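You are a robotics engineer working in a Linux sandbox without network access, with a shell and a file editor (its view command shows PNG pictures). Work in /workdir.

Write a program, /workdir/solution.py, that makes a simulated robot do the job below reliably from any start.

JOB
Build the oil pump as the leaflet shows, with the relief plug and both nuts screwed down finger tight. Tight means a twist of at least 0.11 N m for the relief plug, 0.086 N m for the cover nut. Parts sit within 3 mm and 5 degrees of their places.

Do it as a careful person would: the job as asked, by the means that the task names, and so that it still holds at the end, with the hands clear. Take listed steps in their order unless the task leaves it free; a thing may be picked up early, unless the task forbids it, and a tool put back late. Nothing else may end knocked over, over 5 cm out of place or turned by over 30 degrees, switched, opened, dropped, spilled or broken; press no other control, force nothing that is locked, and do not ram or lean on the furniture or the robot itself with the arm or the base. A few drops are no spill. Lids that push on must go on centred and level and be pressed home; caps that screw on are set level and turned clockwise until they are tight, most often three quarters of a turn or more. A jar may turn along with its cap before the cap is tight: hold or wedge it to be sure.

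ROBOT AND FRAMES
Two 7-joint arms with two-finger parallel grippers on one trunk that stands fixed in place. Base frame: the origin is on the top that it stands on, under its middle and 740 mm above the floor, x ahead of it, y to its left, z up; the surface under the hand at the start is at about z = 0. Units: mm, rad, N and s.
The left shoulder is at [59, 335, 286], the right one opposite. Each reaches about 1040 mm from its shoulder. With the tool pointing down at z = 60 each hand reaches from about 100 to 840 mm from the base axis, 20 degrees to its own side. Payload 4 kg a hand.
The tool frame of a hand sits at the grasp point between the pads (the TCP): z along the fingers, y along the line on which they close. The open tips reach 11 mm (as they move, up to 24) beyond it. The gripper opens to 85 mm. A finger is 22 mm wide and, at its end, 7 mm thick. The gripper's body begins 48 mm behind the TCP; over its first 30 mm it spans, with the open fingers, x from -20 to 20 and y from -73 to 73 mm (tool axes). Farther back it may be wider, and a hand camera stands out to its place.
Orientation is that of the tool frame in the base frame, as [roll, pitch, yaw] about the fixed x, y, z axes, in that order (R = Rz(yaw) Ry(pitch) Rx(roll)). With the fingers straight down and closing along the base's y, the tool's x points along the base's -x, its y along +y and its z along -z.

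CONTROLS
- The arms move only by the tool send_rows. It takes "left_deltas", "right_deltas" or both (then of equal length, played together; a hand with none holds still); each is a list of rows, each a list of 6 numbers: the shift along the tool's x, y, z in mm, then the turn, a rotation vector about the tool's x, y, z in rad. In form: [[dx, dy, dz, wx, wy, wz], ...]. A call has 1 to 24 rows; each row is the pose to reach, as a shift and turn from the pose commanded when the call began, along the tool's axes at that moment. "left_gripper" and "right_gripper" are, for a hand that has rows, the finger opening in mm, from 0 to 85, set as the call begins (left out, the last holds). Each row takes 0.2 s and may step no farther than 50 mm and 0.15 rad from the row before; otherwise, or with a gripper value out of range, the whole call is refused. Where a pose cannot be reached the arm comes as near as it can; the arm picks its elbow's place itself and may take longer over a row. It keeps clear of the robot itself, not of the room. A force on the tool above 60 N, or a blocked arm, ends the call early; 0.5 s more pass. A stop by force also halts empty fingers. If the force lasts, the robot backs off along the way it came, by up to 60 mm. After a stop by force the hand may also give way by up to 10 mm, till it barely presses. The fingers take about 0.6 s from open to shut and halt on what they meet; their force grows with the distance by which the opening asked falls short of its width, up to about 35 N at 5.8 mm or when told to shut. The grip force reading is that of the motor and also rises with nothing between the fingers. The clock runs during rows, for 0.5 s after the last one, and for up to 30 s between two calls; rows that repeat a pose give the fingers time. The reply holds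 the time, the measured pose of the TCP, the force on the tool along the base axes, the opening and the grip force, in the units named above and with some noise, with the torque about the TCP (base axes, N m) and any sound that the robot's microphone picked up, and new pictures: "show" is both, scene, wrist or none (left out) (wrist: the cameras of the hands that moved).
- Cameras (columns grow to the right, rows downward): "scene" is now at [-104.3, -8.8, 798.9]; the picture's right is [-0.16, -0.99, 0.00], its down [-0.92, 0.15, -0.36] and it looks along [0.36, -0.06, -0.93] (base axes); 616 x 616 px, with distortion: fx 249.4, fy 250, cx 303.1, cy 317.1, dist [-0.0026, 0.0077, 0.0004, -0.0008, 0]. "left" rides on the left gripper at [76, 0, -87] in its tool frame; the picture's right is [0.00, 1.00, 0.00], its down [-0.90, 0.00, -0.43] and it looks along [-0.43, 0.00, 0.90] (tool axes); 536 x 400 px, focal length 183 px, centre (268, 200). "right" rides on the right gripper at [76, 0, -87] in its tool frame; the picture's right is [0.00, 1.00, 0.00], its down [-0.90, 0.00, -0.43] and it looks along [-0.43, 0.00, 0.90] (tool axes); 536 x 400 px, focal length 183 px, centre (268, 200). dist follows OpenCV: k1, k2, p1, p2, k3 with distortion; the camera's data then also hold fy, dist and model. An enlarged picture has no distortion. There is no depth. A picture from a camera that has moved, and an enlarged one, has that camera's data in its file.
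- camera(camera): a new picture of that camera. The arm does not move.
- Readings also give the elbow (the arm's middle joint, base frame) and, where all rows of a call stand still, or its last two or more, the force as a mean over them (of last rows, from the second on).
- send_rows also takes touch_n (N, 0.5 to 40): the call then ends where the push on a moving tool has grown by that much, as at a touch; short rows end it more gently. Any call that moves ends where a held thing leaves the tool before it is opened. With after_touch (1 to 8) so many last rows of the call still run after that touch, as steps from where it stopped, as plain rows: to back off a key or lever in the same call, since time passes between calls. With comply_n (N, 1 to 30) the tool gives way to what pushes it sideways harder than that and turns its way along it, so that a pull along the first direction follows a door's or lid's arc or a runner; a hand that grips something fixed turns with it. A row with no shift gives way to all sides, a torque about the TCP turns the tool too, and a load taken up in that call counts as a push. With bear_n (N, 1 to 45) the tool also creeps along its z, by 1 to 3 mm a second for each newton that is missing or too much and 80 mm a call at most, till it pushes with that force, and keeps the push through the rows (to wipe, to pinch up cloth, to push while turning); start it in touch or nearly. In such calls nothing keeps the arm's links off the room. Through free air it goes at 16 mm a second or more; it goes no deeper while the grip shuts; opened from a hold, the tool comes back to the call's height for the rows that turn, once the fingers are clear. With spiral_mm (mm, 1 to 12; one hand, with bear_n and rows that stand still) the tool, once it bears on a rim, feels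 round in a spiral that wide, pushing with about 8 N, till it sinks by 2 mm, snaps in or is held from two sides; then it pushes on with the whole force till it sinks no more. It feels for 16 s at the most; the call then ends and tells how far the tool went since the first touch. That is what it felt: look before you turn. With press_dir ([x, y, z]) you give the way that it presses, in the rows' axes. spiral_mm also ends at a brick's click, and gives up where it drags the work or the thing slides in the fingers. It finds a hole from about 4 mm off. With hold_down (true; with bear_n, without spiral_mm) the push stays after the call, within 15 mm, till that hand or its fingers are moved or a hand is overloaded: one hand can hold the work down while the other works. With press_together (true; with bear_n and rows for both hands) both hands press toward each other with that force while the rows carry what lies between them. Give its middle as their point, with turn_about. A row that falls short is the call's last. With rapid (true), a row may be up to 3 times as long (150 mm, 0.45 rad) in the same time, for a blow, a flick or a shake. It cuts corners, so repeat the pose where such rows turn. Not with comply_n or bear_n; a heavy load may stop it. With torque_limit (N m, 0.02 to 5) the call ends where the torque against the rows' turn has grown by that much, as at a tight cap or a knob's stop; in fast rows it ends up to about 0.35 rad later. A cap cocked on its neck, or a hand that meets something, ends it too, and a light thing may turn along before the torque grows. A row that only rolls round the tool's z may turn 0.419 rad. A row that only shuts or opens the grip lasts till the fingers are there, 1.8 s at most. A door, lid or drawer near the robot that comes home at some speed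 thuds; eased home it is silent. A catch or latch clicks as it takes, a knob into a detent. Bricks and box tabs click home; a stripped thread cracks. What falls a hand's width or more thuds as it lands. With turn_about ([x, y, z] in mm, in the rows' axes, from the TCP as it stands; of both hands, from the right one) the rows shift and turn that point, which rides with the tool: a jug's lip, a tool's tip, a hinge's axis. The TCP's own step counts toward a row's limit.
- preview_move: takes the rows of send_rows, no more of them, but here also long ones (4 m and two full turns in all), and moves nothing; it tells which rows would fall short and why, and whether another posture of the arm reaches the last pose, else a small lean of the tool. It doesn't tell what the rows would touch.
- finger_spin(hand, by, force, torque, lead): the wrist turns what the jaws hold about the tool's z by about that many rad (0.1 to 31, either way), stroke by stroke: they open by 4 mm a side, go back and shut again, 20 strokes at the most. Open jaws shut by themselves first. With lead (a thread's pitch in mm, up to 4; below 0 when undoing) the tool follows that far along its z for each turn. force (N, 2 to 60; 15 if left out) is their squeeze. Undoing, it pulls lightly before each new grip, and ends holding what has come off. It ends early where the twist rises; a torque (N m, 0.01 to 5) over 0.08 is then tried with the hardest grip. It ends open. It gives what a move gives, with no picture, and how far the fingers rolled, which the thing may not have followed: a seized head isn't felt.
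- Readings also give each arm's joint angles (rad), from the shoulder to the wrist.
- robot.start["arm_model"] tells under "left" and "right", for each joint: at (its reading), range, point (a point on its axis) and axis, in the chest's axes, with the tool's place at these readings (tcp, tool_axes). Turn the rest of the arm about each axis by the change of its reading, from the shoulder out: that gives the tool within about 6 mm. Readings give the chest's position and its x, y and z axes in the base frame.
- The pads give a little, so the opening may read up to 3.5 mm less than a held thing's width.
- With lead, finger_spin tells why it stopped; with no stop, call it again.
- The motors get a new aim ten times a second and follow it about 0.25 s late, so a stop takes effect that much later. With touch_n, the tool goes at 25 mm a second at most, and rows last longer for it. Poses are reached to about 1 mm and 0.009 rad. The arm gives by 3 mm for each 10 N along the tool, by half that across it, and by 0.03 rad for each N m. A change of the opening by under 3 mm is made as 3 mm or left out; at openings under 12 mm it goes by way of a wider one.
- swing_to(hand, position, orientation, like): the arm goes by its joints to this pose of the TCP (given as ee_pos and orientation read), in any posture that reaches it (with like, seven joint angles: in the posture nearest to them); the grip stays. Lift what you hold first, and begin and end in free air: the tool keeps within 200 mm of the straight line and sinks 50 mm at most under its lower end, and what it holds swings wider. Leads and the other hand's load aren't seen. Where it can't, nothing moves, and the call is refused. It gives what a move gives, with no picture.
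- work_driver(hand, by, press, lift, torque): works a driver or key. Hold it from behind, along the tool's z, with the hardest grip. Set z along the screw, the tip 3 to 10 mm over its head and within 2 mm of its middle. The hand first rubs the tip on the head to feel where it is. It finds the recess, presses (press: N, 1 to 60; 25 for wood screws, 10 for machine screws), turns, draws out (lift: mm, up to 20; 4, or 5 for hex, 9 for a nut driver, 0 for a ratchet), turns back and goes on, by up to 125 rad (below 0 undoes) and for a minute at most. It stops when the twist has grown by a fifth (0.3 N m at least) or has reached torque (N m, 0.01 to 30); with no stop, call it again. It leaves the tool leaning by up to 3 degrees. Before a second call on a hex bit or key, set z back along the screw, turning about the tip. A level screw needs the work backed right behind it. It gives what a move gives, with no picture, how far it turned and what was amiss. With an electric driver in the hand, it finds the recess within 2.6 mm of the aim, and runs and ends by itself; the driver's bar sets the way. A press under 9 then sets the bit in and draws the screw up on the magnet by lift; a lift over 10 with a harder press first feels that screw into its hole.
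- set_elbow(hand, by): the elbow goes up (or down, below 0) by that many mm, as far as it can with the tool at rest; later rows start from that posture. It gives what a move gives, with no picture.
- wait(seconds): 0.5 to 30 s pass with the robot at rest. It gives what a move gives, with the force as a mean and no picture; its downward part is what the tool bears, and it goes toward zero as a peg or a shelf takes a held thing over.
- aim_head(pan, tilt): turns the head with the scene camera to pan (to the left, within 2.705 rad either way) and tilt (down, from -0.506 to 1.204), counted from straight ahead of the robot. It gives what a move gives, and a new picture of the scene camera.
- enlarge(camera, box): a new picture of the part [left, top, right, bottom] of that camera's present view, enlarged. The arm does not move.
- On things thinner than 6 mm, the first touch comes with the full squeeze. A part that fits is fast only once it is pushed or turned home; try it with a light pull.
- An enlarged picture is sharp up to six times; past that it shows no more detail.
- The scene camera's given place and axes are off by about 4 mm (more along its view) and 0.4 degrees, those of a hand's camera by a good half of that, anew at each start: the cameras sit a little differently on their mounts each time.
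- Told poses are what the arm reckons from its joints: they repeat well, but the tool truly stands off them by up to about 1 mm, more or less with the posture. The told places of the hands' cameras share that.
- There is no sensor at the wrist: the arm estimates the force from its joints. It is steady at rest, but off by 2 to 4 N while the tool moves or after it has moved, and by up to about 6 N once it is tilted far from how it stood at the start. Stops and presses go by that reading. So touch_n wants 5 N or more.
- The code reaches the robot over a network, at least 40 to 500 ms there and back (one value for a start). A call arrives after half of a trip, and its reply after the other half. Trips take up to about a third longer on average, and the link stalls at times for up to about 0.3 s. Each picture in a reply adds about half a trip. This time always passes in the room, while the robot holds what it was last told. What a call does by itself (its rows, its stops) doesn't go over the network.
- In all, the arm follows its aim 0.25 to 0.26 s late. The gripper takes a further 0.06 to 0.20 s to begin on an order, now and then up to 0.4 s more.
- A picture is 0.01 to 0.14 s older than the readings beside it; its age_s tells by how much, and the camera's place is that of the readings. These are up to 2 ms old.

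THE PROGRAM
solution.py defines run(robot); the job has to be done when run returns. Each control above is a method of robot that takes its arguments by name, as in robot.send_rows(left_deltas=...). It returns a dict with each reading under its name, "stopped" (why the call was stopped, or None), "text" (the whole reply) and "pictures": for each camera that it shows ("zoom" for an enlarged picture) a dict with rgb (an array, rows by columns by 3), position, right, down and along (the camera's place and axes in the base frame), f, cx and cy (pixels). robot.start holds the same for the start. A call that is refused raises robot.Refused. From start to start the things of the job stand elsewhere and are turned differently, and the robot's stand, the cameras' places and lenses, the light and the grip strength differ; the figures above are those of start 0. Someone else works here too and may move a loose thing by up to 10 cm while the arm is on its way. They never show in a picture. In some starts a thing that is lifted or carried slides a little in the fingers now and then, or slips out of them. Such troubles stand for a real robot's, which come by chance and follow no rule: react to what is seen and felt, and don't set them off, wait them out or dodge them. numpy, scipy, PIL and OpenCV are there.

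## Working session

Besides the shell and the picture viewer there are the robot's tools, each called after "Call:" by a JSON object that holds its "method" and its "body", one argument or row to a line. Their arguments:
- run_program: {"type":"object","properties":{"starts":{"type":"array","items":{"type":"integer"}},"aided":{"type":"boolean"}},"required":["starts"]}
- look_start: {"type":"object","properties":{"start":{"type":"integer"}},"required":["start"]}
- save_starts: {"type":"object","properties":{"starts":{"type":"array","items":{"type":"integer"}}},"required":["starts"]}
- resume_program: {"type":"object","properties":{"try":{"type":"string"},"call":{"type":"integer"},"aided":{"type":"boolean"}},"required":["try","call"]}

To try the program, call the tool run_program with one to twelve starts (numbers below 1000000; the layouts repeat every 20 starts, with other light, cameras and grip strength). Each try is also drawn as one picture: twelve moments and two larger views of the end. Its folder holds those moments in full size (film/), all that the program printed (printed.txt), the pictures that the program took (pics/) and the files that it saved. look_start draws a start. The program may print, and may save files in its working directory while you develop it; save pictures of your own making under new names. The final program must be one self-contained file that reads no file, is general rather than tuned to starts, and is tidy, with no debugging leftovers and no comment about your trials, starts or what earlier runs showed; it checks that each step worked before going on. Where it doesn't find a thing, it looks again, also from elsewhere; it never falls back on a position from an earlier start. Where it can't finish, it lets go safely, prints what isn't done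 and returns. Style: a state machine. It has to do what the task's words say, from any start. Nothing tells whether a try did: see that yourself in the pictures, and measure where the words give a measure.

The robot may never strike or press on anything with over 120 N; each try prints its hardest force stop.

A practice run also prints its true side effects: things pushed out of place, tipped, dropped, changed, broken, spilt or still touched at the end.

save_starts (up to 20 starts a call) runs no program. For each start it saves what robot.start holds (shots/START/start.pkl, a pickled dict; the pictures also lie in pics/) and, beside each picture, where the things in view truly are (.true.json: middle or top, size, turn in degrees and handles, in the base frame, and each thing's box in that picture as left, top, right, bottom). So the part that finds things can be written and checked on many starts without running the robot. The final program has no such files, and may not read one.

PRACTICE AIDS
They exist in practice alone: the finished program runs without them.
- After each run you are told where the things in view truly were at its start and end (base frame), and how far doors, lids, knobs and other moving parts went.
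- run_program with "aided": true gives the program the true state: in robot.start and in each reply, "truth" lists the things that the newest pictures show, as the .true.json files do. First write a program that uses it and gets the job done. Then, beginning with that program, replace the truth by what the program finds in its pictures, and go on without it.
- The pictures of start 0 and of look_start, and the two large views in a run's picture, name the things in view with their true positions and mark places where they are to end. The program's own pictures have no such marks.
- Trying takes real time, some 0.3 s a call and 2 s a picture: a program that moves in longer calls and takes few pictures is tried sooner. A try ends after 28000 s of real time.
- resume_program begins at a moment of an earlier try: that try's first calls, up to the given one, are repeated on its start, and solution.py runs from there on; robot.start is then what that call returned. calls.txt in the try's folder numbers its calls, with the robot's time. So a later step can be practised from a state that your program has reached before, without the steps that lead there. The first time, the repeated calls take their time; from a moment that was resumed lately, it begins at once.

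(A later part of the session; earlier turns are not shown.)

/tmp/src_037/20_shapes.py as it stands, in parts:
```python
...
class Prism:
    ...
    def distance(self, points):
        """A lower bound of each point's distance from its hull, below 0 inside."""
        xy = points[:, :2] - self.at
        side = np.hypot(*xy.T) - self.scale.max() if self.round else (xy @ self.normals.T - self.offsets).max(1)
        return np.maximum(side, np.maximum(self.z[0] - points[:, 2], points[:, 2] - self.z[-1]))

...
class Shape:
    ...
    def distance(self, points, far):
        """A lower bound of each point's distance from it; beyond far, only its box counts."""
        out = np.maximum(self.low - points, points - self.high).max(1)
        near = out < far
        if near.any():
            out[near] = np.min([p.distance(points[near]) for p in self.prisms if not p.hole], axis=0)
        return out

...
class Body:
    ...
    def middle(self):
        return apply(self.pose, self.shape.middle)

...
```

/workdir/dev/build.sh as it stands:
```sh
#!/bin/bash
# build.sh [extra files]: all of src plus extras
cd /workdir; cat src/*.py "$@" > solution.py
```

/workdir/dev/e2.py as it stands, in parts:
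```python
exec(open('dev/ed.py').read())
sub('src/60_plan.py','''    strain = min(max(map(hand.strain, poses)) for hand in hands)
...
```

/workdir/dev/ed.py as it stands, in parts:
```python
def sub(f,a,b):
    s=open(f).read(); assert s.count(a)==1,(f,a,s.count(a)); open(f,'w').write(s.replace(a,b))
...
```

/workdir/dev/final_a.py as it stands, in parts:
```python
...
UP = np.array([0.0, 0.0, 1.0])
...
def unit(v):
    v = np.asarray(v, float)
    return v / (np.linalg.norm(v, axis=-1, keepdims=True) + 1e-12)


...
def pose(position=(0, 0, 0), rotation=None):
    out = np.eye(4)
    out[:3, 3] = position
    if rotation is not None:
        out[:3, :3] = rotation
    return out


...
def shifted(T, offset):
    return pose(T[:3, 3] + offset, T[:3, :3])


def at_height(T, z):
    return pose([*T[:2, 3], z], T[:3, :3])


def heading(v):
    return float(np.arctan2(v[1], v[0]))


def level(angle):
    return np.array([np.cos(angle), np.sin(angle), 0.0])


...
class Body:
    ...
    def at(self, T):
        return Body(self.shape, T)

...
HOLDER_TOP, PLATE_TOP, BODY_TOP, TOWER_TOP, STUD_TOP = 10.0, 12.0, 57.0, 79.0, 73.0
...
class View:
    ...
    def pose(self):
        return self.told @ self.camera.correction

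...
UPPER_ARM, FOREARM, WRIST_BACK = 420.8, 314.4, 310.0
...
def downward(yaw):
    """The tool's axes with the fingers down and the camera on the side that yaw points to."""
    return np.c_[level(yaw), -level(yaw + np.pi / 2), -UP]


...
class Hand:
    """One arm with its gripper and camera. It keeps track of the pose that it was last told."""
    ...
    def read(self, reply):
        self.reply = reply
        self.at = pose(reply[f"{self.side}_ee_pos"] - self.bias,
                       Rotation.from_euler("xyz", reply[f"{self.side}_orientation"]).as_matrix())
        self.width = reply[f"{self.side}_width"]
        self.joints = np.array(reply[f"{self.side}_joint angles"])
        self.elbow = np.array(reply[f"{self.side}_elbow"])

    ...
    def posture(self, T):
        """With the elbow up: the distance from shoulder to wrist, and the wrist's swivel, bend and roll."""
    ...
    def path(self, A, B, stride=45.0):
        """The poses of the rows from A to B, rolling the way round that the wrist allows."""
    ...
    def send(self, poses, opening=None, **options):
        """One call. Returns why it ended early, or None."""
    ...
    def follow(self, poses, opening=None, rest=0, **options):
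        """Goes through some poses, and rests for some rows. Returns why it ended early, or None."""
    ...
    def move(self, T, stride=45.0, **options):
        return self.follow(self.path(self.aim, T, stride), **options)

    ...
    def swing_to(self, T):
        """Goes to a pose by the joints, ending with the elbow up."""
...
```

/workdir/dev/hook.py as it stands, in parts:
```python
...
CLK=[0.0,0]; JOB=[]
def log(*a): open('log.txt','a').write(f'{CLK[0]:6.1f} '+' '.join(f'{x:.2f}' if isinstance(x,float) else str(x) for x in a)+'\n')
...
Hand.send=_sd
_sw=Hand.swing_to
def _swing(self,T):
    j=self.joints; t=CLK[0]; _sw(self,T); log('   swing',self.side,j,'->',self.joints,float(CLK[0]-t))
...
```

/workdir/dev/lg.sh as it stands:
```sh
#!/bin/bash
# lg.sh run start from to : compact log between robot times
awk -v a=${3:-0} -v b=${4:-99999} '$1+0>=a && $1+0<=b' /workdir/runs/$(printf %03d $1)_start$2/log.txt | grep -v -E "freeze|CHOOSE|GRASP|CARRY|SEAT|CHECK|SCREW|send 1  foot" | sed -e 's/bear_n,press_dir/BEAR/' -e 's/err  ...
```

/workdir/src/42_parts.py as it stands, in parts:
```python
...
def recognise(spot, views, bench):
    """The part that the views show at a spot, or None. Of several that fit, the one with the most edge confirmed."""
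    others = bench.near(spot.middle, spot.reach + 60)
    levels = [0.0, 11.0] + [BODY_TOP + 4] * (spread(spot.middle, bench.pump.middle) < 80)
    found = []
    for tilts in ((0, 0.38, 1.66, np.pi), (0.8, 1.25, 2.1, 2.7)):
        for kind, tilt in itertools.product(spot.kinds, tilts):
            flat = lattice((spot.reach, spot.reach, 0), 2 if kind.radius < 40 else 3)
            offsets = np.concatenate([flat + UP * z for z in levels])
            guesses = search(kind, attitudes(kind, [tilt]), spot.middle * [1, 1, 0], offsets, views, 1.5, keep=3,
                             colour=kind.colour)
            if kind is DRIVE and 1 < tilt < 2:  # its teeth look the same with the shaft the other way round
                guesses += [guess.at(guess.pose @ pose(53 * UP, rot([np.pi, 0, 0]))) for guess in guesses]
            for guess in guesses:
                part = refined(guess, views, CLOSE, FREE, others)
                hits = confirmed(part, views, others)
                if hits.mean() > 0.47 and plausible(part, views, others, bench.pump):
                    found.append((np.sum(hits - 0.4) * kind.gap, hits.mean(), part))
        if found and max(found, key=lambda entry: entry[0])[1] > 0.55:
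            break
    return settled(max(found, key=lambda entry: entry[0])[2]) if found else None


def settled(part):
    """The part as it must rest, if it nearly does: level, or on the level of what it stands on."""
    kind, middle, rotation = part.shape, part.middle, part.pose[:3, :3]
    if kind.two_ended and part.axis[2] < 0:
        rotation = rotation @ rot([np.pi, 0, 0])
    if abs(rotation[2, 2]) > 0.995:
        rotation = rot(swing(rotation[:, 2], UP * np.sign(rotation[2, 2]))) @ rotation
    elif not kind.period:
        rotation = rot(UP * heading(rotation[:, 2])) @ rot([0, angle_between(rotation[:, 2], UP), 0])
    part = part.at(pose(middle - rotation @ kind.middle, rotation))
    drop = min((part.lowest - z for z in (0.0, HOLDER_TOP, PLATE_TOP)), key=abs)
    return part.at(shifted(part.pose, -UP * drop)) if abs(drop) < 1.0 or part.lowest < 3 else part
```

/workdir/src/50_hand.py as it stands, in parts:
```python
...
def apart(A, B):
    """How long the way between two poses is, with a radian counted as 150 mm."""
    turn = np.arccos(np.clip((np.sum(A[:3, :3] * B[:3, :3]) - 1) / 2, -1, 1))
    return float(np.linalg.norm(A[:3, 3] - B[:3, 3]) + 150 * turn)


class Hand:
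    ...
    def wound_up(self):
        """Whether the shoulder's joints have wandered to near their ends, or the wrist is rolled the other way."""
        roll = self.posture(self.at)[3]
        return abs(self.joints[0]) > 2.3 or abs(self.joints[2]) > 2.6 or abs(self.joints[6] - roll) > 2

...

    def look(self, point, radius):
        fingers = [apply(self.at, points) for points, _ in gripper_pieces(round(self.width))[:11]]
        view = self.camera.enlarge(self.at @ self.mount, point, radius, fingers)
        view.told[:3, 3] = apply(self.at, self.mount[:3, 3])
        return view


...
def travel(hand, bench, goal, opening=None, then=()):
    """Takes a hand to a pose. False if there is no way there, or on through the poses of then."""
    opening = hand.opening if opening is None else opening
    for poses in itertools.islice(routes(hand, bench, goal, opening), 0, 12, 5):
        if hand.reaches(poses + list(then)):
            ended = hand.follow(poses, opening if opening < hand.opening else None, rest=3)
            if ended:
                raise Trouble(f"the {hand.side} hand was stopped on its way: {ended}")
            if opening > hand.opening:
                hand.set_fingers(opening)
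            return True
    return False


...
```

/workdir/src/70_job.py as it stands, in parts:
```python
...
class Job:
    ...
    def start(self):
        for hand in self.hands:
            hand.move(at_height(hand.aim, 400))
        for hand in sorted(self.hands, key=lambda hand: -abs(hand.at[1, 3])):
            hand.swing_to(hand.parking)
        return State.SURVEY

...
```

```bash
cd /workdir && dev/lg.sh 48 193 360 700 175 | grep -v -E "in hand|pump|swing" | head -70
```

```text
 362.0 send 8 touch_n at [193.5 -54.7 39.2] w 52.40 F [0.2 -0.8 0.9] 
 363.0 send 1 at [193.5 -54.8 39.2] w 38.40 F [-0.1 -0.7 0.9] 
 367.9 send 19 foot [16.31 0.34 63.64] w 38.40 F [0.3 -1. -1. ] 
 370.3 send 3 foot [16.01 0.91 59.13] w 38.40 F [0.7 -0.8 0. ] 
 372.9 send 10 BEAR foot [17.22 0.66 40.73] w 38.40 F [-1.9 0.2 8.2] 
 389.6 in seat 70 0.71 [-0.02 0.03 0.11] turn [0.01 0.17 36.21] colour 1.00
 389.6 plan left seat plunger [226.25 -253.72 10. ] t0 lean 0.00 w 14 28.00 tips 14.50
 401.7 hover 74 0.89 [0.17 0.53 -0.09] [-0.06 -0.08 -0. ]
 405.0 send 8 touch_n at [226.5 -252.5 39.3] w 27.60 F [-1.5 -1.4 -0.2] 
 406.2 send 1 at [226.5 -252.5 39.4] w 14.10 F [-1.7 -1.1 0.1] 
 410.9 send 18 foot [0.26 65.77 85.8 ] w 14.10 F [0.8 -0.5 -1.2] 
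 412.6 send 3 foot [0.12 65.73 81.33] w 14.10 F [1.2 1.3 0. ] 
 415.5 send 11 BEAR foot [-0.19 66.57 69.43] w 14.10 F [-1.3 3.2 7.8] 
 417.6 send 3 foot [-0.61 66.48 70.53] w 14.10 F [0.3 2.1 -5.1] 
 419.6 send 7 BEAR foot [1.29 66.07 68.73] w 14.10 F [-2.8 4.3 9.2] 
 421.6 send 3 foot [-0.3 66.37 68.84] w 14.10 F [3.4 -2.2 -3.3] 
 423.7 send 7 BEAR foot [-0.19 66.06 67.74] w 14.10 F [1.1 -0.1 10.5] 
 425.8 send 3 foot [-0.66 66.03 67.93] w 14.10 F [2.8 -1.9 -1.8] 
 427.6 send 6 BEAR foot [-0.39 66. 67.73] w 14.10 F [0.5 -0.2 9.1] 
 429.6 send 3 foot [-0.85 66.07 67.93] w 14.10 F [2.9 -3.7 -3.1] 
 431.5 send 6 BEAR foot [-0.49 66.19 67.73] w 14.10 F [0.4 -0.4 9.3] 
 433.6 send 3 foot [-0.9 66.12 67.93] w 14.10 F [3.3 -1.7 -2.7] 
 435.4 send 6 BEAR foot [-0.7 66.1 67.73] w 14.10 F [0.9 1.8 10.1] 
 437.5 send 3 foot [-0.86 66.06 67.83] w 14.10 F [2.7 -2. -2.4] 
 439.3 send 6 BEAR foot [-0.39 65.88 65.03] w 14.10 F [0.7 2.8 10. ] 
 450.6 in seat 76 0.57 [-0.07 0.26 53.7 ] turn [0.09 0.17 0. ] colour 0.85
 450.6 plan left seat plunger [379.26 -143.65 81.7 ] t0 lean 0.19 w 14 28.00 tips 14.50
 456.8 hover 80 0.38 [-0.13 0.82 0.09] [0.13 0.09 -0. ]
 456.8 TROUBLE grasp Trouble('the relief plunger is not where it was')
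 456.8 RECOVER relief plunger left
 471.0 in seat 81 0.74 [0.29 -0.09 46.58] turn [-0.11 0.31 -0. ] colour 1.00
 471.0 PUSH_HOME relief plunger right
 473.9 send 7 at [377.52 -143.59 123.3 ] w 0.00 F [0.3 -0.4 -0.4] 
 476.1 send 8 BEAR at [377.92 -143.99 104.9 ] w 0.00 F [0.9 -0.9 6.6] 
 482.4 send 24 BEAR at [378.02 -143.69 103.9 ] w 0.00 F [-0.9 -2. 9.5] 
 486.2 send 12 BEAR at [378.02 -143.69 103.9 ] w 0.00 F [-3.9 -4.4 24.5] 
 495.1 in seat 85 0.71 [0.26 0.33 45.51] turn [-0.06 0.21 -0. ] colour 1.00
 495.1 plan right seat spring [446.47 -416.5 26. ] t0 lean 0.00 w 13 27.00 tips 20.00
 500.4 hover 89 0.88 [-0.13 0.31 -0.01] [0.05 -0.37 -0. ]
 503.7 send 8 touch_n at [446.12 -415.49 55.2 ] w 27.60 F [-1.3 -1.4 0.3] 
 504.9 send 1 at [446.12 -415.59 55.2 ] w 12.70 F [-1.3 -1.4 0.3] 
 509.4 send 18 foot [-0.82 65.64 85.99] w 12.70 F [-0.3 -0.5 0.2] 
 511.2 send 3 foot [-0.31 65.77 81.77] w 12.30 F [1.5 0.2 -1.5] 
 514.3 send 12 BEAR foot [0.02 66.28 58.88] w 12.30 F [-4.4 -4.9 25.6] 
 525.0 in seat 91 0.61 [-0.5 0.53 14.18] turn [-0.16 -0.03 -0. ] colour 1.00
 525.0 PUSH_HOME relief spring right
 527.9 send 7 at [378.62 -144.09 122.3 ] w 0.00 F [0.3 -0.7 -1. ] 
 530.1 send 8 BEAR at [379.12 -143.39 110.1 ] w 0.00 F [1.3 -0.4 6.1] 
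 536.4 send 24 BEAR at [378.92 -143.49 103.9 ] w 0.00 F [-1.6 -1.6 10. ] 
 540.3 send 12 BEAR at [378.92 -143.39 103.9 ] w 0.00 F [-4.1 -4.2 25.5] 
 549.8 in seat 95 0.46 [0.11 -0.25 14.16] turn [0.23 -0.15 -0. ] colour 0.98
 549.8 plan right seat plug [614.14 -416.79 10.4 ] t0 lean 0.00 w 22 36.00 tips 10.60
 555.4 hover 99 0.80 [-0.07 0.2 -0.06] [0.17 -0.13 -0.11]
 558.8 send 8 touch_n at [613.72 -415.39 33.6 ] w 36.50 F [-0.3 0.6 -0.2] 
 560.0 send 1 at [613.92 -415.59 33.9 ] w 22.00 F [0.4 0.6 0.7] 
 565.0 send 20 foot [0.39 66.39 86.44] w 22.00 F [0.6 -1.1 -1.2] 
 566.8 send 3 foot [0.01 66.11 82.19] w 22.00 F [0. -0.5 -0.7] 
 568.5 send 5 BEAR foot [0.06 66.09 76.7 ] w 22.00 F [-5.7 -3.9 25.4] 
 575.1 send 14 BEAR foot [0.16 66.14 74.1 ] w 22.00 F [-1.7 -7. 25.1] 
 577.4 send 4 foot [0.22 66.1 74.2 ] w 22.00 F [4.4 -3.1 -2.9] 
 609.6 spin (6.283185307179586, 1.5, 0.19) foot [-1.25 66.2 72.42] tilt 0.93 w 32.90 6.28 4 None [0.8 0.45 0.37 2.08 -0.28 0.66 -1.12] [192. -203. 665.]
 610.8 send 3 foot [0.32 65.88 72.29] w 32.90 F [-1.5 1.6 -1.4] 
 642.5 spin (6.283185307179586, 1.5, 0.19) foot [-0.4 65.77 72.39] tilt 0.30 w 32.90 6.28 4 None [0.81 0.45 0.38 2.06 -0.25 0.67 -1.15] [193. -200. 663.]
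 674.2 spin (6.283185307179586, 1.5, 0.19) foot [-0.67 65.94 70.69] tilt 0.76 w 32.90 6.28 4 None [0.81 0.46 0.38 2.06 -0.24 0.68 -1.17] [194. -197. 662.]
 675.5 send 3 foot [-0.4 66.06 71.5 ] w 32.90 F [-0.9 0.1 -2.3] 
```

```bash
cd /workdir && grep -B8 -A4 "leant" runs/038_start10/log.txt | sed -e 's/  */ /g' | cut -c1-260; grep -c "send.*out of reach" runs/03[78]*/log.txt runs/04[078]*/log.txt | grep -v ":0"; grep -h "send.*out of reach" runs/04[078]*/log.txt | sed -e 's/  */ /g' | cut -c1-330
```

```text
 981.6 send 8 touch_n at [458.9 120. 27.4] err [-0.35 -0.62 0.37] [ 0.22 0.4 -0.33] w 26.80 F [ 1.6 -0.7 1.5] 
 982.8 send 1 at [458.9 119.9 27.4] err [-0.1 -0. -0. ] [0. 0. 0.] w 12.80 F [ 1.4 -0.7 1.6] 
 982.8 CARRY cover nut left
 987.8 send 16 foot [-53.52 -24.05 80.92] err [ 1.54 -0.4 -0.93] [ 0.09 -0.17 0.13] w 12.80 F [ 0.8 -2.2 1.6] 
 987.8 SEAT cover nut left
 987.8 in hand 93 0.64 0.57 shift [-0.2 0.22 -0.2 ] turn [-0.01 -0.22 0.21]
 987.8 pump 0.51 [-0.28 0.65 0. ] [0.04]
 990.0 send 3 foot [-52.32 -24.84 75.13] err [-0.36 -0.45 0.37] [ 0.02 -0.22 -0.08] w 12.80 F [ 1. -0.9 -0.2] 
 991.8 send 5 bear_n,press_dir foot [-52.53 -23.57 73.33] err [0.11 0.56 2.17] [-0.33 -0.1 -0.08] w 12.80 F [ 1.2 1.6 10. ] the left forearm leant on something, up to 17 N: 
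 992.7 send 1 foot [-52.58 -23.66 73.33] err [-0.03 -0.11 3. ] [0. 0.11 0. ] w 12.80 F [2.6 0.5 3.2] 
 998.6 send 14 bear_n,press_dir foot [-52.24 -24.3 72.43] err [ 0.17 -0.11 0.9 ] [-0.13 0.33 -0.17] w 12.80 F [ 1. 1.7 10. ] 
 999.5 send 1 foot [-52.24 -24.3 72.43] err [0. 0. 3.] [0. 0. 0.] w 12.80 F [2.1 0.2 3.3] 
1001.1 send 4 foot [-52.24 -24.3 72.53] err [0. 0.01 3.9 ] [0. 0. 0.] w 12.80 F [ 4.2 -1.7 -5.9] 
runs/037_start18/log.txt:14
runs/037_start9/log.txt:1
runs/040_start129/log.txt:2
runs/047_start168/log.txt:1
1153.6 send 14 bear_n,press_dir foot [-53.75 -23.01 72.78] err [0.28 0.61 0.2 ] [ 0.46 0.17 -177.05] w 12.70 F [-0.8 -5.2 10. ] right hand out of reach, approached as far as the arm can right hand out of reach, approached as far as the arm can: row 2 (row 2: the arm would meet the robot's body; short by 0.0 mm and 0.087 rad)
1155.9 send 4 foot [-53.75 -23.01 72.78] err [-0.06 0.01 4. ] [0. 0. 0.] w 12.70 F [-0.6 -2.8 4.2] right hand out of reach, approached as far as the arm can right hand out of reach, approached as far as the arm can: row 3 (row 3: the arm would meet the other arm; short by 3.0 mm and 0.0 rad)
 399.2 send 14 at [272.6 -25.2 226. ] err [ 266.56 -2.05 -146.14] [-0.02 -0.01 45.49] w 36.00 F [-1.3 3.2 3.4] left hand out of reach, approached as far as the arm can left hand out of reach, approached as far as the arm can: row 1 (row 1: the arm would meet the robot's body; short by 24.0 mm and 0.07 rad)
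```

```bash
cd /workdir && grep -h "spin" runs/038_start10/log.txt | tail -3 | sed -e 's/  */ /g' | cut -c1-220; cat > /tmp/exp.py <<'E'
def experiment(j):
    j.start()
    h=j.hands[0]
    def show(tag): print(tag,h.at[:3,3].round(),h.joints[:3],h.joints[6].round(1),h.elbow.round())
    def go(p,yaw,tag):
        ps=h.path(h.aim,pose(p,downward(yaw)))
        h.follow(ps,rest=2); show(tag)
    def ready(p,yaw):
        t=heading(np.array(p)-h.shoulder); t0=CLK[0]
        h.swing_to(pose(h.shoulder*[1,1,0]+480*level(t)+400*UP,downward(t))); show(f' ready {CLK[0]-t0:.0f}s')
    for r in (0,1):
      for p,yaw in (((300,-100,290),-1.0),((280,0,290),0.5),((300,130,290),-2.0),((450,-200,290),0)):
        if r: ready(p,yaw)
        go(p,yaw,f'r{r} direct')
        h.move(at_height(h.aim,400)); h.swing_to(h.parking)
    ready((300,-100,0),0)
    for p,yaw in (((300,-100,290),-1.0),((350,500,290),0.5),((300,0,290),0),((200,200,290),-1),((300,0,290),0),((200,520,290),0),((300,-100,290),-1)):
        go(p,yaw,'chain')
E
dev/build.sh dev/hook.py /tmp/exp.py
```

```text
1064.1 spin (24.0, 1.25, 0.15) foot [-52.32 -23.88 70.63] tilt 0.81 w 21.10 13.96 5 None
1124.9 spin (24.0, 1.25, 0.15) foot [-52.42 -24.04 67.73] tilt 1.17 w 21.10 9.43 7 None
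1194.6 spin (24.0, 1.25, 0.15) foot [-51.61 -23.94 66.83] tilt 0.94 w 21.10 11.00 6 the twist at the wrist rose to the torque asked for
```

Call:
{"method": "run_program", "body": {
  "starts": [196]
}}

```text
start 196: the program ran to its end; ended at 164 s after 40 calls; force stops 0; side effects: none; picture: runs/049_start196/film.png
truly, at the start (base frame, mm): drive gear middle [227.0, 210.0, 43.0], turned -17.0 degrees; idler gear middle [447.0, 163.0, 13.0], turned 107.0 degrees; relief plunger middle [351.0, -3.0, 10.0], turned 133.0 degrees; relief spring middle [382.0, -228.0, 16.0], turned -163.0 degrees; pump cover middle [517.0, 304.0, 14.0], turned -153.0 degrees; relief plug middle [226.0, -160.0, 11.0], turned -77.0 degrees; cover nut middle [140.0, -93.0, 16.0], turned -94.0 degrees; cover nut middle [222.0, 156.0, 6.0], turned 8.0 degrees; leaflet middle [595.0, -70.0, 133.0], turned -92.0 degrees; pump gear holder middle [295.0, 345.0, 13.0], turned -90.0 degrees; relief valve holder middle [184.0, -67.0, 11.0], turned -67.0 degrees; oil filter middle [680.0, 530.0, 55.0], turned -90.0 degrees; engine oil bottle middle [670.0, 650.0, 112.0], turned -82.0 degrees
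truly, at the end (base frame, mm): drive gear middle [227.0, 210.0, 43.0], turned -17.0 degrees; idler gear middle [447.0, 163.0, 13.0], turned 107.0 degrees; relief plunger middle [351.0, -3.0, 10.0], turned 133.0 degrees; relief spring middle [382.0, -228.0, 16.0], turned -163.0 degrees; pump cover middle [517.0, 304.0, 14.0], turned -153.0 degrees; relief plug middle [226.0, -160.0, 11.0], turned -77.0 degrees; cover nut middle [140.0, -93.0, 16.0], turned -94.0 degrees; cover nut middle [222.0, 156.0, 6.0], turned 8.0 degrees; relief valve holder middle [184.0, -67.0, 11.0], turned -67.0 degrees; leaflet middle [595.0, -70.0, 133.0], turned -92.0 degrees
r0 direct [ 297. -100.  291.] [-1.48 -0.73 -1.84] 0.5 [ 20.  47. 595.]
r0 direct [279.  -0. 291.] [-1.33 -0.93 -1.24] -0.5 [-29.   1. 533.]
r0 direct [300. 130. 290.] [-0.28  0.13 -1.07] 1.2 [103. 352. 704.]
r0 direct [ 452. -199.  288.] [ 0.87  1.06 -0.62] -1.0 [300.  55. 496.]
 ready 6s [292. -86. 400.] [ 1.05  0.4  -0.02] 0.0 [146. 191. 673.]
r1 direct [ 300. -100.  290.] [ 1.04  0.45 -0.02] -0.1 [157. 174. 664.]
 ready 6s [323. -67. 400.] [ 0.98  0.4  -0.01] 0.0 [157. 196. 673.]
r1 direct [280.   0. 290.] [1.13 0.23 0.2 ] -1.4 [106. 245. 695.]
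 ready 6s [426.  22. 400.] [0.71 0.41 0.02] 0.0 [190. 226. 672.]
r1 direct [300. 131. 290.] [ 0.52  0.04 -0.17] 1.3 [ 77. 326. 706.]
 ready 6s [342. -54. 400.] [ 0.92  0.4  -0.02] -0.0 [164. 202. 673.]
r1 direct [ 450. -200.  290.] [0.95 1.02 0.15] -0.9 [273.  41. 505.]
 ready 6s [291. -85. 400.] [ 1.05  0.4  -0.01] 0.0 [146. 191. 674.]
chain [ 300. -100.  290.] [ 1.05  0.45 -0.01] -0.1 [156. 173. 664.]
chain [350. 500. 290.] [0.21 0.11 0.83] 0.1 [110. 327. 704.]
chain [300.  -0. 290.] [0.99 0.26 0.07] -0.9 [124. 243. 693.]
chain [200. 200. 290.] [ 0.92 -0.27  0.12] 0.2 [ -3. 422. 691.]
chain [301.  -0. 290.] [0.96 0.26 0.02] -0.9 [127. 244. 692.]
chain [199. 520. 290.] [ 0.65 -0.55  0.99] 0.2 [-107.  468.  647.]
chain [ 301. -100.  290.] [1.11 0.45 0.09] -0.0 [146. 166. 664.]
clock 164 views 0 real 106
```

```bash
cd /workdir && cat > /tmp/exp.py <<'E'
def experiment(j):
    J=[0.4]
    def sw(self,T):
        wrist = T[:3, 3] - WRIST_BACK * T[:3, 2]
        _, _, bend, roll = self.posture(T)
        like = [J[0], 0.0, J[0]+self.outward * heading(wrist - self.shoulder), 1.5, 0.0, float(bend), float(roll)]
        angles = Rotation.from_matrix(T[:3, :3]).as_euler("xyz").tolist(); t=CLK[0]
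        self.read(self.robot.swing_to(hand=self.side, position=T[:3, 3].tolist(), orientation=angles, like=like))
        self.aim = self.at
        print('  park',self.joints,self.elbow.round(),round(CLK[0]-t))
    Hand.swing_to=sw
    j.start()
    for h,J[0] in ((j.hands[0],0.4),(j.hands[1],0.1)):
      o=h.outward
      h.swing_to(h.parking)
      def go(p,yaw,tag):
        T=pose(np.array(p)*[1,o,1],downward(o*yaw))
        h.follow(h.path(h.aim,T),rest=2)
        wrist=T[:3,3]+WRIST_BACK*UP; span=np.linalg.norm(wrist-h.shoulder); line=(wrist-h.shoulder)/span; along=(span**2+UPPER_ARM**2-FOREARM**2)/(2*span)
        e=h.shoulder+along*line+np.sqrt(UPPER_ARM**2-along**2)*unit(UP-line*line[2])
        print(tag,h.at[:3,3].round(),h.joints[:3],h.joints[6].round(1),h.elbow.round(),'off',round(np.linalg.norm(e-h.elbow)))
      for ps in ((((300,-100,290),-1.0),),(((280,0,290),0.5),),(((300,130,290),-2.0),((300,130,160),-2.0)),(((450,-200,290),0),),(((420,560,290),0),((420,560,160),0),((300,0,290),0)),(((200,650,290),1.0),((200,650,200),1.0),((300,100,250),0)),(((160,130,290),-1.5),((160,130,160),-1.5),((300,-100,290),0))):
        for p,yaw in ps: go(p,yaw,f'J{J[0]}')
        h.move(at_height(h.aim,400)); h.move(h.parking); h.swing_to(h.parking)
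E
dev/build.sh dev/hook.py /tmp/exp.py
```

```text
(no output)
```

Call:
{"method": "run_program", "body": {
  "starts": [196]
}}

```text
start 196: the program ran to its end; ended at 208 s after 76 calls; force stops 0; side effects: none; picture: runs/050_start196/film.png
truly, at the start (base frame, mm): drive gear middle [227.0, 210.0, 43.0], turned -17.0 degrees; idler gear middle [447.0, 163.0, 13.0], turned 107.0 degrees; relief plunger middle [351.0, -3.0, 10.0], turned 133.0 degrees; relief spring middle [382.0, -228.0, 16.0], turned -163.0 degrees; pump cover middle [517.0, 304.0, 14.0], turned -153.0 degrees; relief plug middle [226.0, -160.0, 11.0], turned -77.0 degrees; cover nut middle [140.0, -93.0, 16.0], turned -94.0 degrees; cover nut middle [222.0, 156.0, 6.0], turned 8.0 degrees; leaflet middle [595.0, -70.0, 133.0], turned -92.0 degrees; pump gear holder middle [295.0, 345.0, 13.0], turned -90.0 degrees; relief valve holder middle [184.0, -67.0, 11.0], turned -67.0 degrees; oil filter middle [680.0, 530.0, 55.0], turned -90.0 degrees; engine oil bottle middle [670.0, 650.0, 112.0], turned -82.0 degrees
truly, at the end (base frame, mm): drive gear middle [227.0, 210.0, 43.0], turned -17.0 degrees; idler gear middle [447.0, 163.0, 13.0], turned 107.0 degrees; relief plunger middle [351.0, -3.0, 10.0], turned 133.0 degrees; relief spring middle [382.0, -228.0, 16.0], turned -163.0 degrees; pump cover middle [517.0, 304.0, 14.0], turned -153.0 degrees; relief plug middle [226.0, -160.0, 11.0], turned -77.0 degrees; cover nut middle [140.0, -93.0, 16.0], turned -94.0 degrees; cover nut middle [222.0, 156.0, 6.0], turned 8.0 degrees
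 378. 693.] 1
J0.4 [420. 559. 290.] [0.21 0.48 1.2 ] 1.0 [257. 298. 656.] off 141
J0.4 [420. 560. 160.] [0.12 0.63 1.08] 1.2 [312. 308. 622.] off 164
J0.4 [300.  -1. 290.] [1.87 0.63 1.57] -0.3 [ -4.  84. 621.] off 218
  park [ 0.38 -0.25  1.03  1.56  0.21  1.71  1.57] [-27. 374. 695.] 6
J0.4 [200. 650. 290.] [-0.09  0.25  1.34] 0.5 [169. 350. 692.] off 94
J0.4 [200. 651. 201.] [-0.26  0.39  1.21] 0.7 [218. 381. 673.] off 128
J0.4 [299.  99. 249.] [0.86 0.13 0.11] -0.7 [ 99. 293. 703.] off 4
  park [ 0.38 -0.25  1.03  1.56  0.21  1.71  1.56] [-28. 374. 695.] 3
J0.4 [159. 130. 289.] [ 0.47 -0.2  -0.51] 0.6 [-14. 375. 698.] off 50
J0.4 [160. 130. 160.] [ 0.51  0.07 -0.61] 0.3 [ 84. 324. 706.] off 16
J0.4 [ 301. -100.  289.] [ 0.88  0.48 -0.3 ] -1.2 [187. 186. 660.] off 39
  park [ 0.37 -0.25  1.01  1.56  0.22  1.71  1.55] [-29. 374. 695.] 1
  park [ 0.21 -0.2   0.94  1.56  0.16  1.7   1.64] [ -16. -355.  699.] 1
J0.1 [301. 100. 290.] [ 0.81  0.49 -0.42] -0.2 [ 200. -192.  658.] off 52
  park [ 0.15 -0.18  0.9   1.56  0.15  1.7   1.66] [ -10. -348.  701.] 2
J0.1 [279.   0. 292.] [-1.29 -0.77 -1.42] -0.6 [-32. -46. 583.] off 278
  park [ 0.19 -0.19  0.93  1.56  0.15  1.7   1.66] [ -12. -352.  700.] 2
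J0.1 [ 301. -130.  290.] [ 0.65  0.04 -0.04] 1.3 [  78. -323.  706.] off 2
J0.1 [ 301. -130.  160.] [ 0.64  0.23 -0.06] 1.3 [ 140. -277.  695.] off 7
  park [ 0.2  -0.2   0.93  1.56  0.16  1.69  1.65] [ -14. -353.  699.] 1
J0.1 [452. 199. 290.] [ 0.92  1.02 -0.11] -1.0 [283. -49. 506.] off 12
  park [ 0.15 -0.18  0.91  1.56  0.14  1.69  1.67] [ -10. -349.  700.] 1
J0.1 [ 418. -561.  290.] [0.1  0.4  0.97] 0.9 [ 227. -322.  672.] off 100
J0.1 [ 419. -560.  160.] [0.01 0.56 0.86] 1.1 [ 286. -335.  641.] off 122
J0.1 [300.  -0. 290.] [1.48 0.29 0.72] -0.7 [  79. -205.  687.] off 62
  park [ 0.19 -0.2   0.93  1.56  0.16  1.69  1.65] [ -14. -352.  700.] 4
J0.1 [ 200. -650.  290.] [-0.17  0.22  1.2 ] 0.4 [ 153. -356.  696.] off 75
J0.1 [ 199. -650.  200.] [-0.32  0.35  1.09] 0.6 [ 200. -386.  679.] off 107
J0.1 [300. -99. 250.] [ 0.75  0.13 -0.01] -0.8 [ 103. -297.  703.] off 2
  park [ 0.19 -0.2   0.93  1.56  0.15  1.69  1.65] [ -14. -353.  699.] 2
J0.1 [ 158. -131.  290.] [ 0.37 -0.21 -0.58] 0.6 [ -22. -369.  697.] off 62
J0.1 [ 160. -130.  160.] [ 0.42  0.07 -0.7 ] 0.3 [  88. -325.  706.] off 19
J0.1 [301.  99. 289.] [ 0.84  0.48 -0.36] -1.2 [ 194. -190.  659.] off 46
  park [ 0.19 -0.19  0.93  1.56  0.15  1.7   1.65] [ -13. -352.  700.] 1
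clock 208 views 0 real 139
```

```bash
cd /workdir && grep -n "settled(" src/*.py && cat > dev/e3.py <<'E'
exec(open('dev/ed.py').read())
sub('src/50_hand.py','''    def look(self, point, radius):
''','''    def leave_parking(self, point):
        """Swings a parked arm round toward a point. A straight way there would wind up its shoulder."""
        turn = self.outward * heading(point - self.shoulder)
        if apart(self.aim, self.parking) < 30 and turn < 0.45:
            toward = self.outward * max(turn, -1.0)
            with suppress(self.robot.Refused):
                self.swing_to(pose(self.shoulder * [1, 1, 0] + 480 * level(toward) + 400 * UP, downward(toward)))

    def look(self, point, radius):
''')
sub('src/50_hand.py','''    opening = hand.opening if opening is None else opening
    for poses''','''    opening = hand.opening if opening is None else opening
    hand.leave_parking(goal[:3, 3])
    for poses''')
sub('src/50_hand.py','abs(self.joints[0]) > 2.3 or abs(self.joints[2]) > 2.6 or','abs(self.joints[0]) > 2.0 or abs(self.joints[2]) > 1.7 or')
sub('src/50_hand.py',"have wandered to near their ends, or","have wandered far from their middles, or")
sub('src/42_parts.py','''    return settled(max(found, key=lambda entry: entry[0])[2]) if found else None


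def settled(part):''','''    return settled(max(found, key=lambda entry: entry[0])[2], bench.pump) if found else None


def settled(part, pump):''')
sub('src/42_parts.py','''    drop = min((part.lowest - z for z in (0.0, HOLDER_TOP, PLATE_TOP)), key=abs)
    return part.at(shifted(part.pose, -UP * drop)) if abs(drop) < 1.0 or part.lowest < 3 else part
''','''    raised = PLATE_TOP if pump.distance(np.r_[middle[:2], PLATE_TOP / 2][None])[0] < 2 else HOLDER_TOP
    floor = 0.0 if part.lowest < 3 else raised if -2.5 < part.lowest - raised < 1.0 else part.lowest
    return part.at(shifted(part.pose, UP * (floor - part.lowest)))
''')
sub('dev/hook.py','''_sw=Hand.swing_to
''','''_tr=travel
def travel(hand,bench,goal,opening=None,then=()):
    a=hand.at[:3,3].round(); ok=_tr(hand,bench,goal,opening,then)
    if ok:
        wrist=hand.at[:3,3]-WRIST_BACK*hand.at[:3,2]; span=np.linalg.norm(wrist-hand.shoulder); line=(wrist-hand.shoulder)/span; along=(span**2+UPPER_ARM**2-FOREARM**2)/(2*span)
        e=hand.shoulder+along*line+np.sqrt(max(UPPER_ARM**2-along**2,1))*unit(UP-line*line[2])
        log('   travel',hand.side,JOB[0].state.name,a,hand.at[:3,3].round(),hand.joints,hand.elbow.round(),'off',round(np.linalg.norm(e-hand.elbow)))
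    return ok
_sw=Hand.swing_to
''')
sub('dev/lg.sh','freeze|','freeze|travel|')
E
python dev/e3.py && dev/build.sh dev/hook.py && awk 'length>120' src/*.py; grep -n "def distance" -A12 src/20_shapes.py | head -60
```

```text
src/42_parts.py:101:    return settled(max(found, key=lambda entry: entry[0])[2]) if found else None
src/42_parts.py:104:def settled(part):
51:    def distance(self, points):
52-        """A lower bound of each point's distance from its hull, below 0 inside."""
53-        xy = points[:, :2] - self.at
54-        side = np.hypot(*xy.T) - self.scale.max() if self.round else (xy @ self.normals.T - self.offsets).max(1)
55-        return np.maximum(side, np.maximum(self.z[0] - points[:, 2], points[:, 2] - self.z[-1]))
56-
57-    def ring(self, level_index):
58-        xy = self.at + self.outline * self.scale[level_index]
59-        return np.c_[xy, np.full(len(xy), self.z[level_index])]
60-
61-    def creases(self, gap):
62-        """Points and directions along its rings and upright corners."""
63-        points, along = [], []
--
126:    def distance(self, points, far):
127-        """A lower bound of each point's distance from it; beyond far, only its box counts."""
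128-        out = np.maximum(self.low - points, points - self.high).max(1)
129-        near = out < far
130-        if near.any():
131-            out[near] = np.min([p.distance(points[near]) for p in self.prisms if not p.hole], axis=0)
132-        return out
133-
134-    def hides(self, points, eye):
135-        """Which points it hides from the eye; all in its own frame."""
136-        way = unit(eye - points) + 1e-9
137-        bounds = np.sort([(self.low - points) / way, (self.high - points) / way], axis=0)
138-        enter, leave = np.maximum(bounds[0].max(1), 0.5), bounds[1].min(1)
--
183:    def distance(self, points, far=40.0):
184-        return self.shape.distance(apply(inverse(self.pose), points), far)
185-
186-    def hides(self, points, eye):
187-        back = inverse(self.pose)
188-        return self.shape.hides(apply(back, points), apply(back, eye))
189-
190-    def edges(self, eye, others=()):
191-        points, along = self.shape.edges(apply(inverse(self.pose), eye))
192-        points, along = apply(self.pose, points), along @ self.pose[:3, :3].T
193-        for other in others:
194-            shown = ~other.hides(points, eye)
195-            points, along = points[shown], along[shown]
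```

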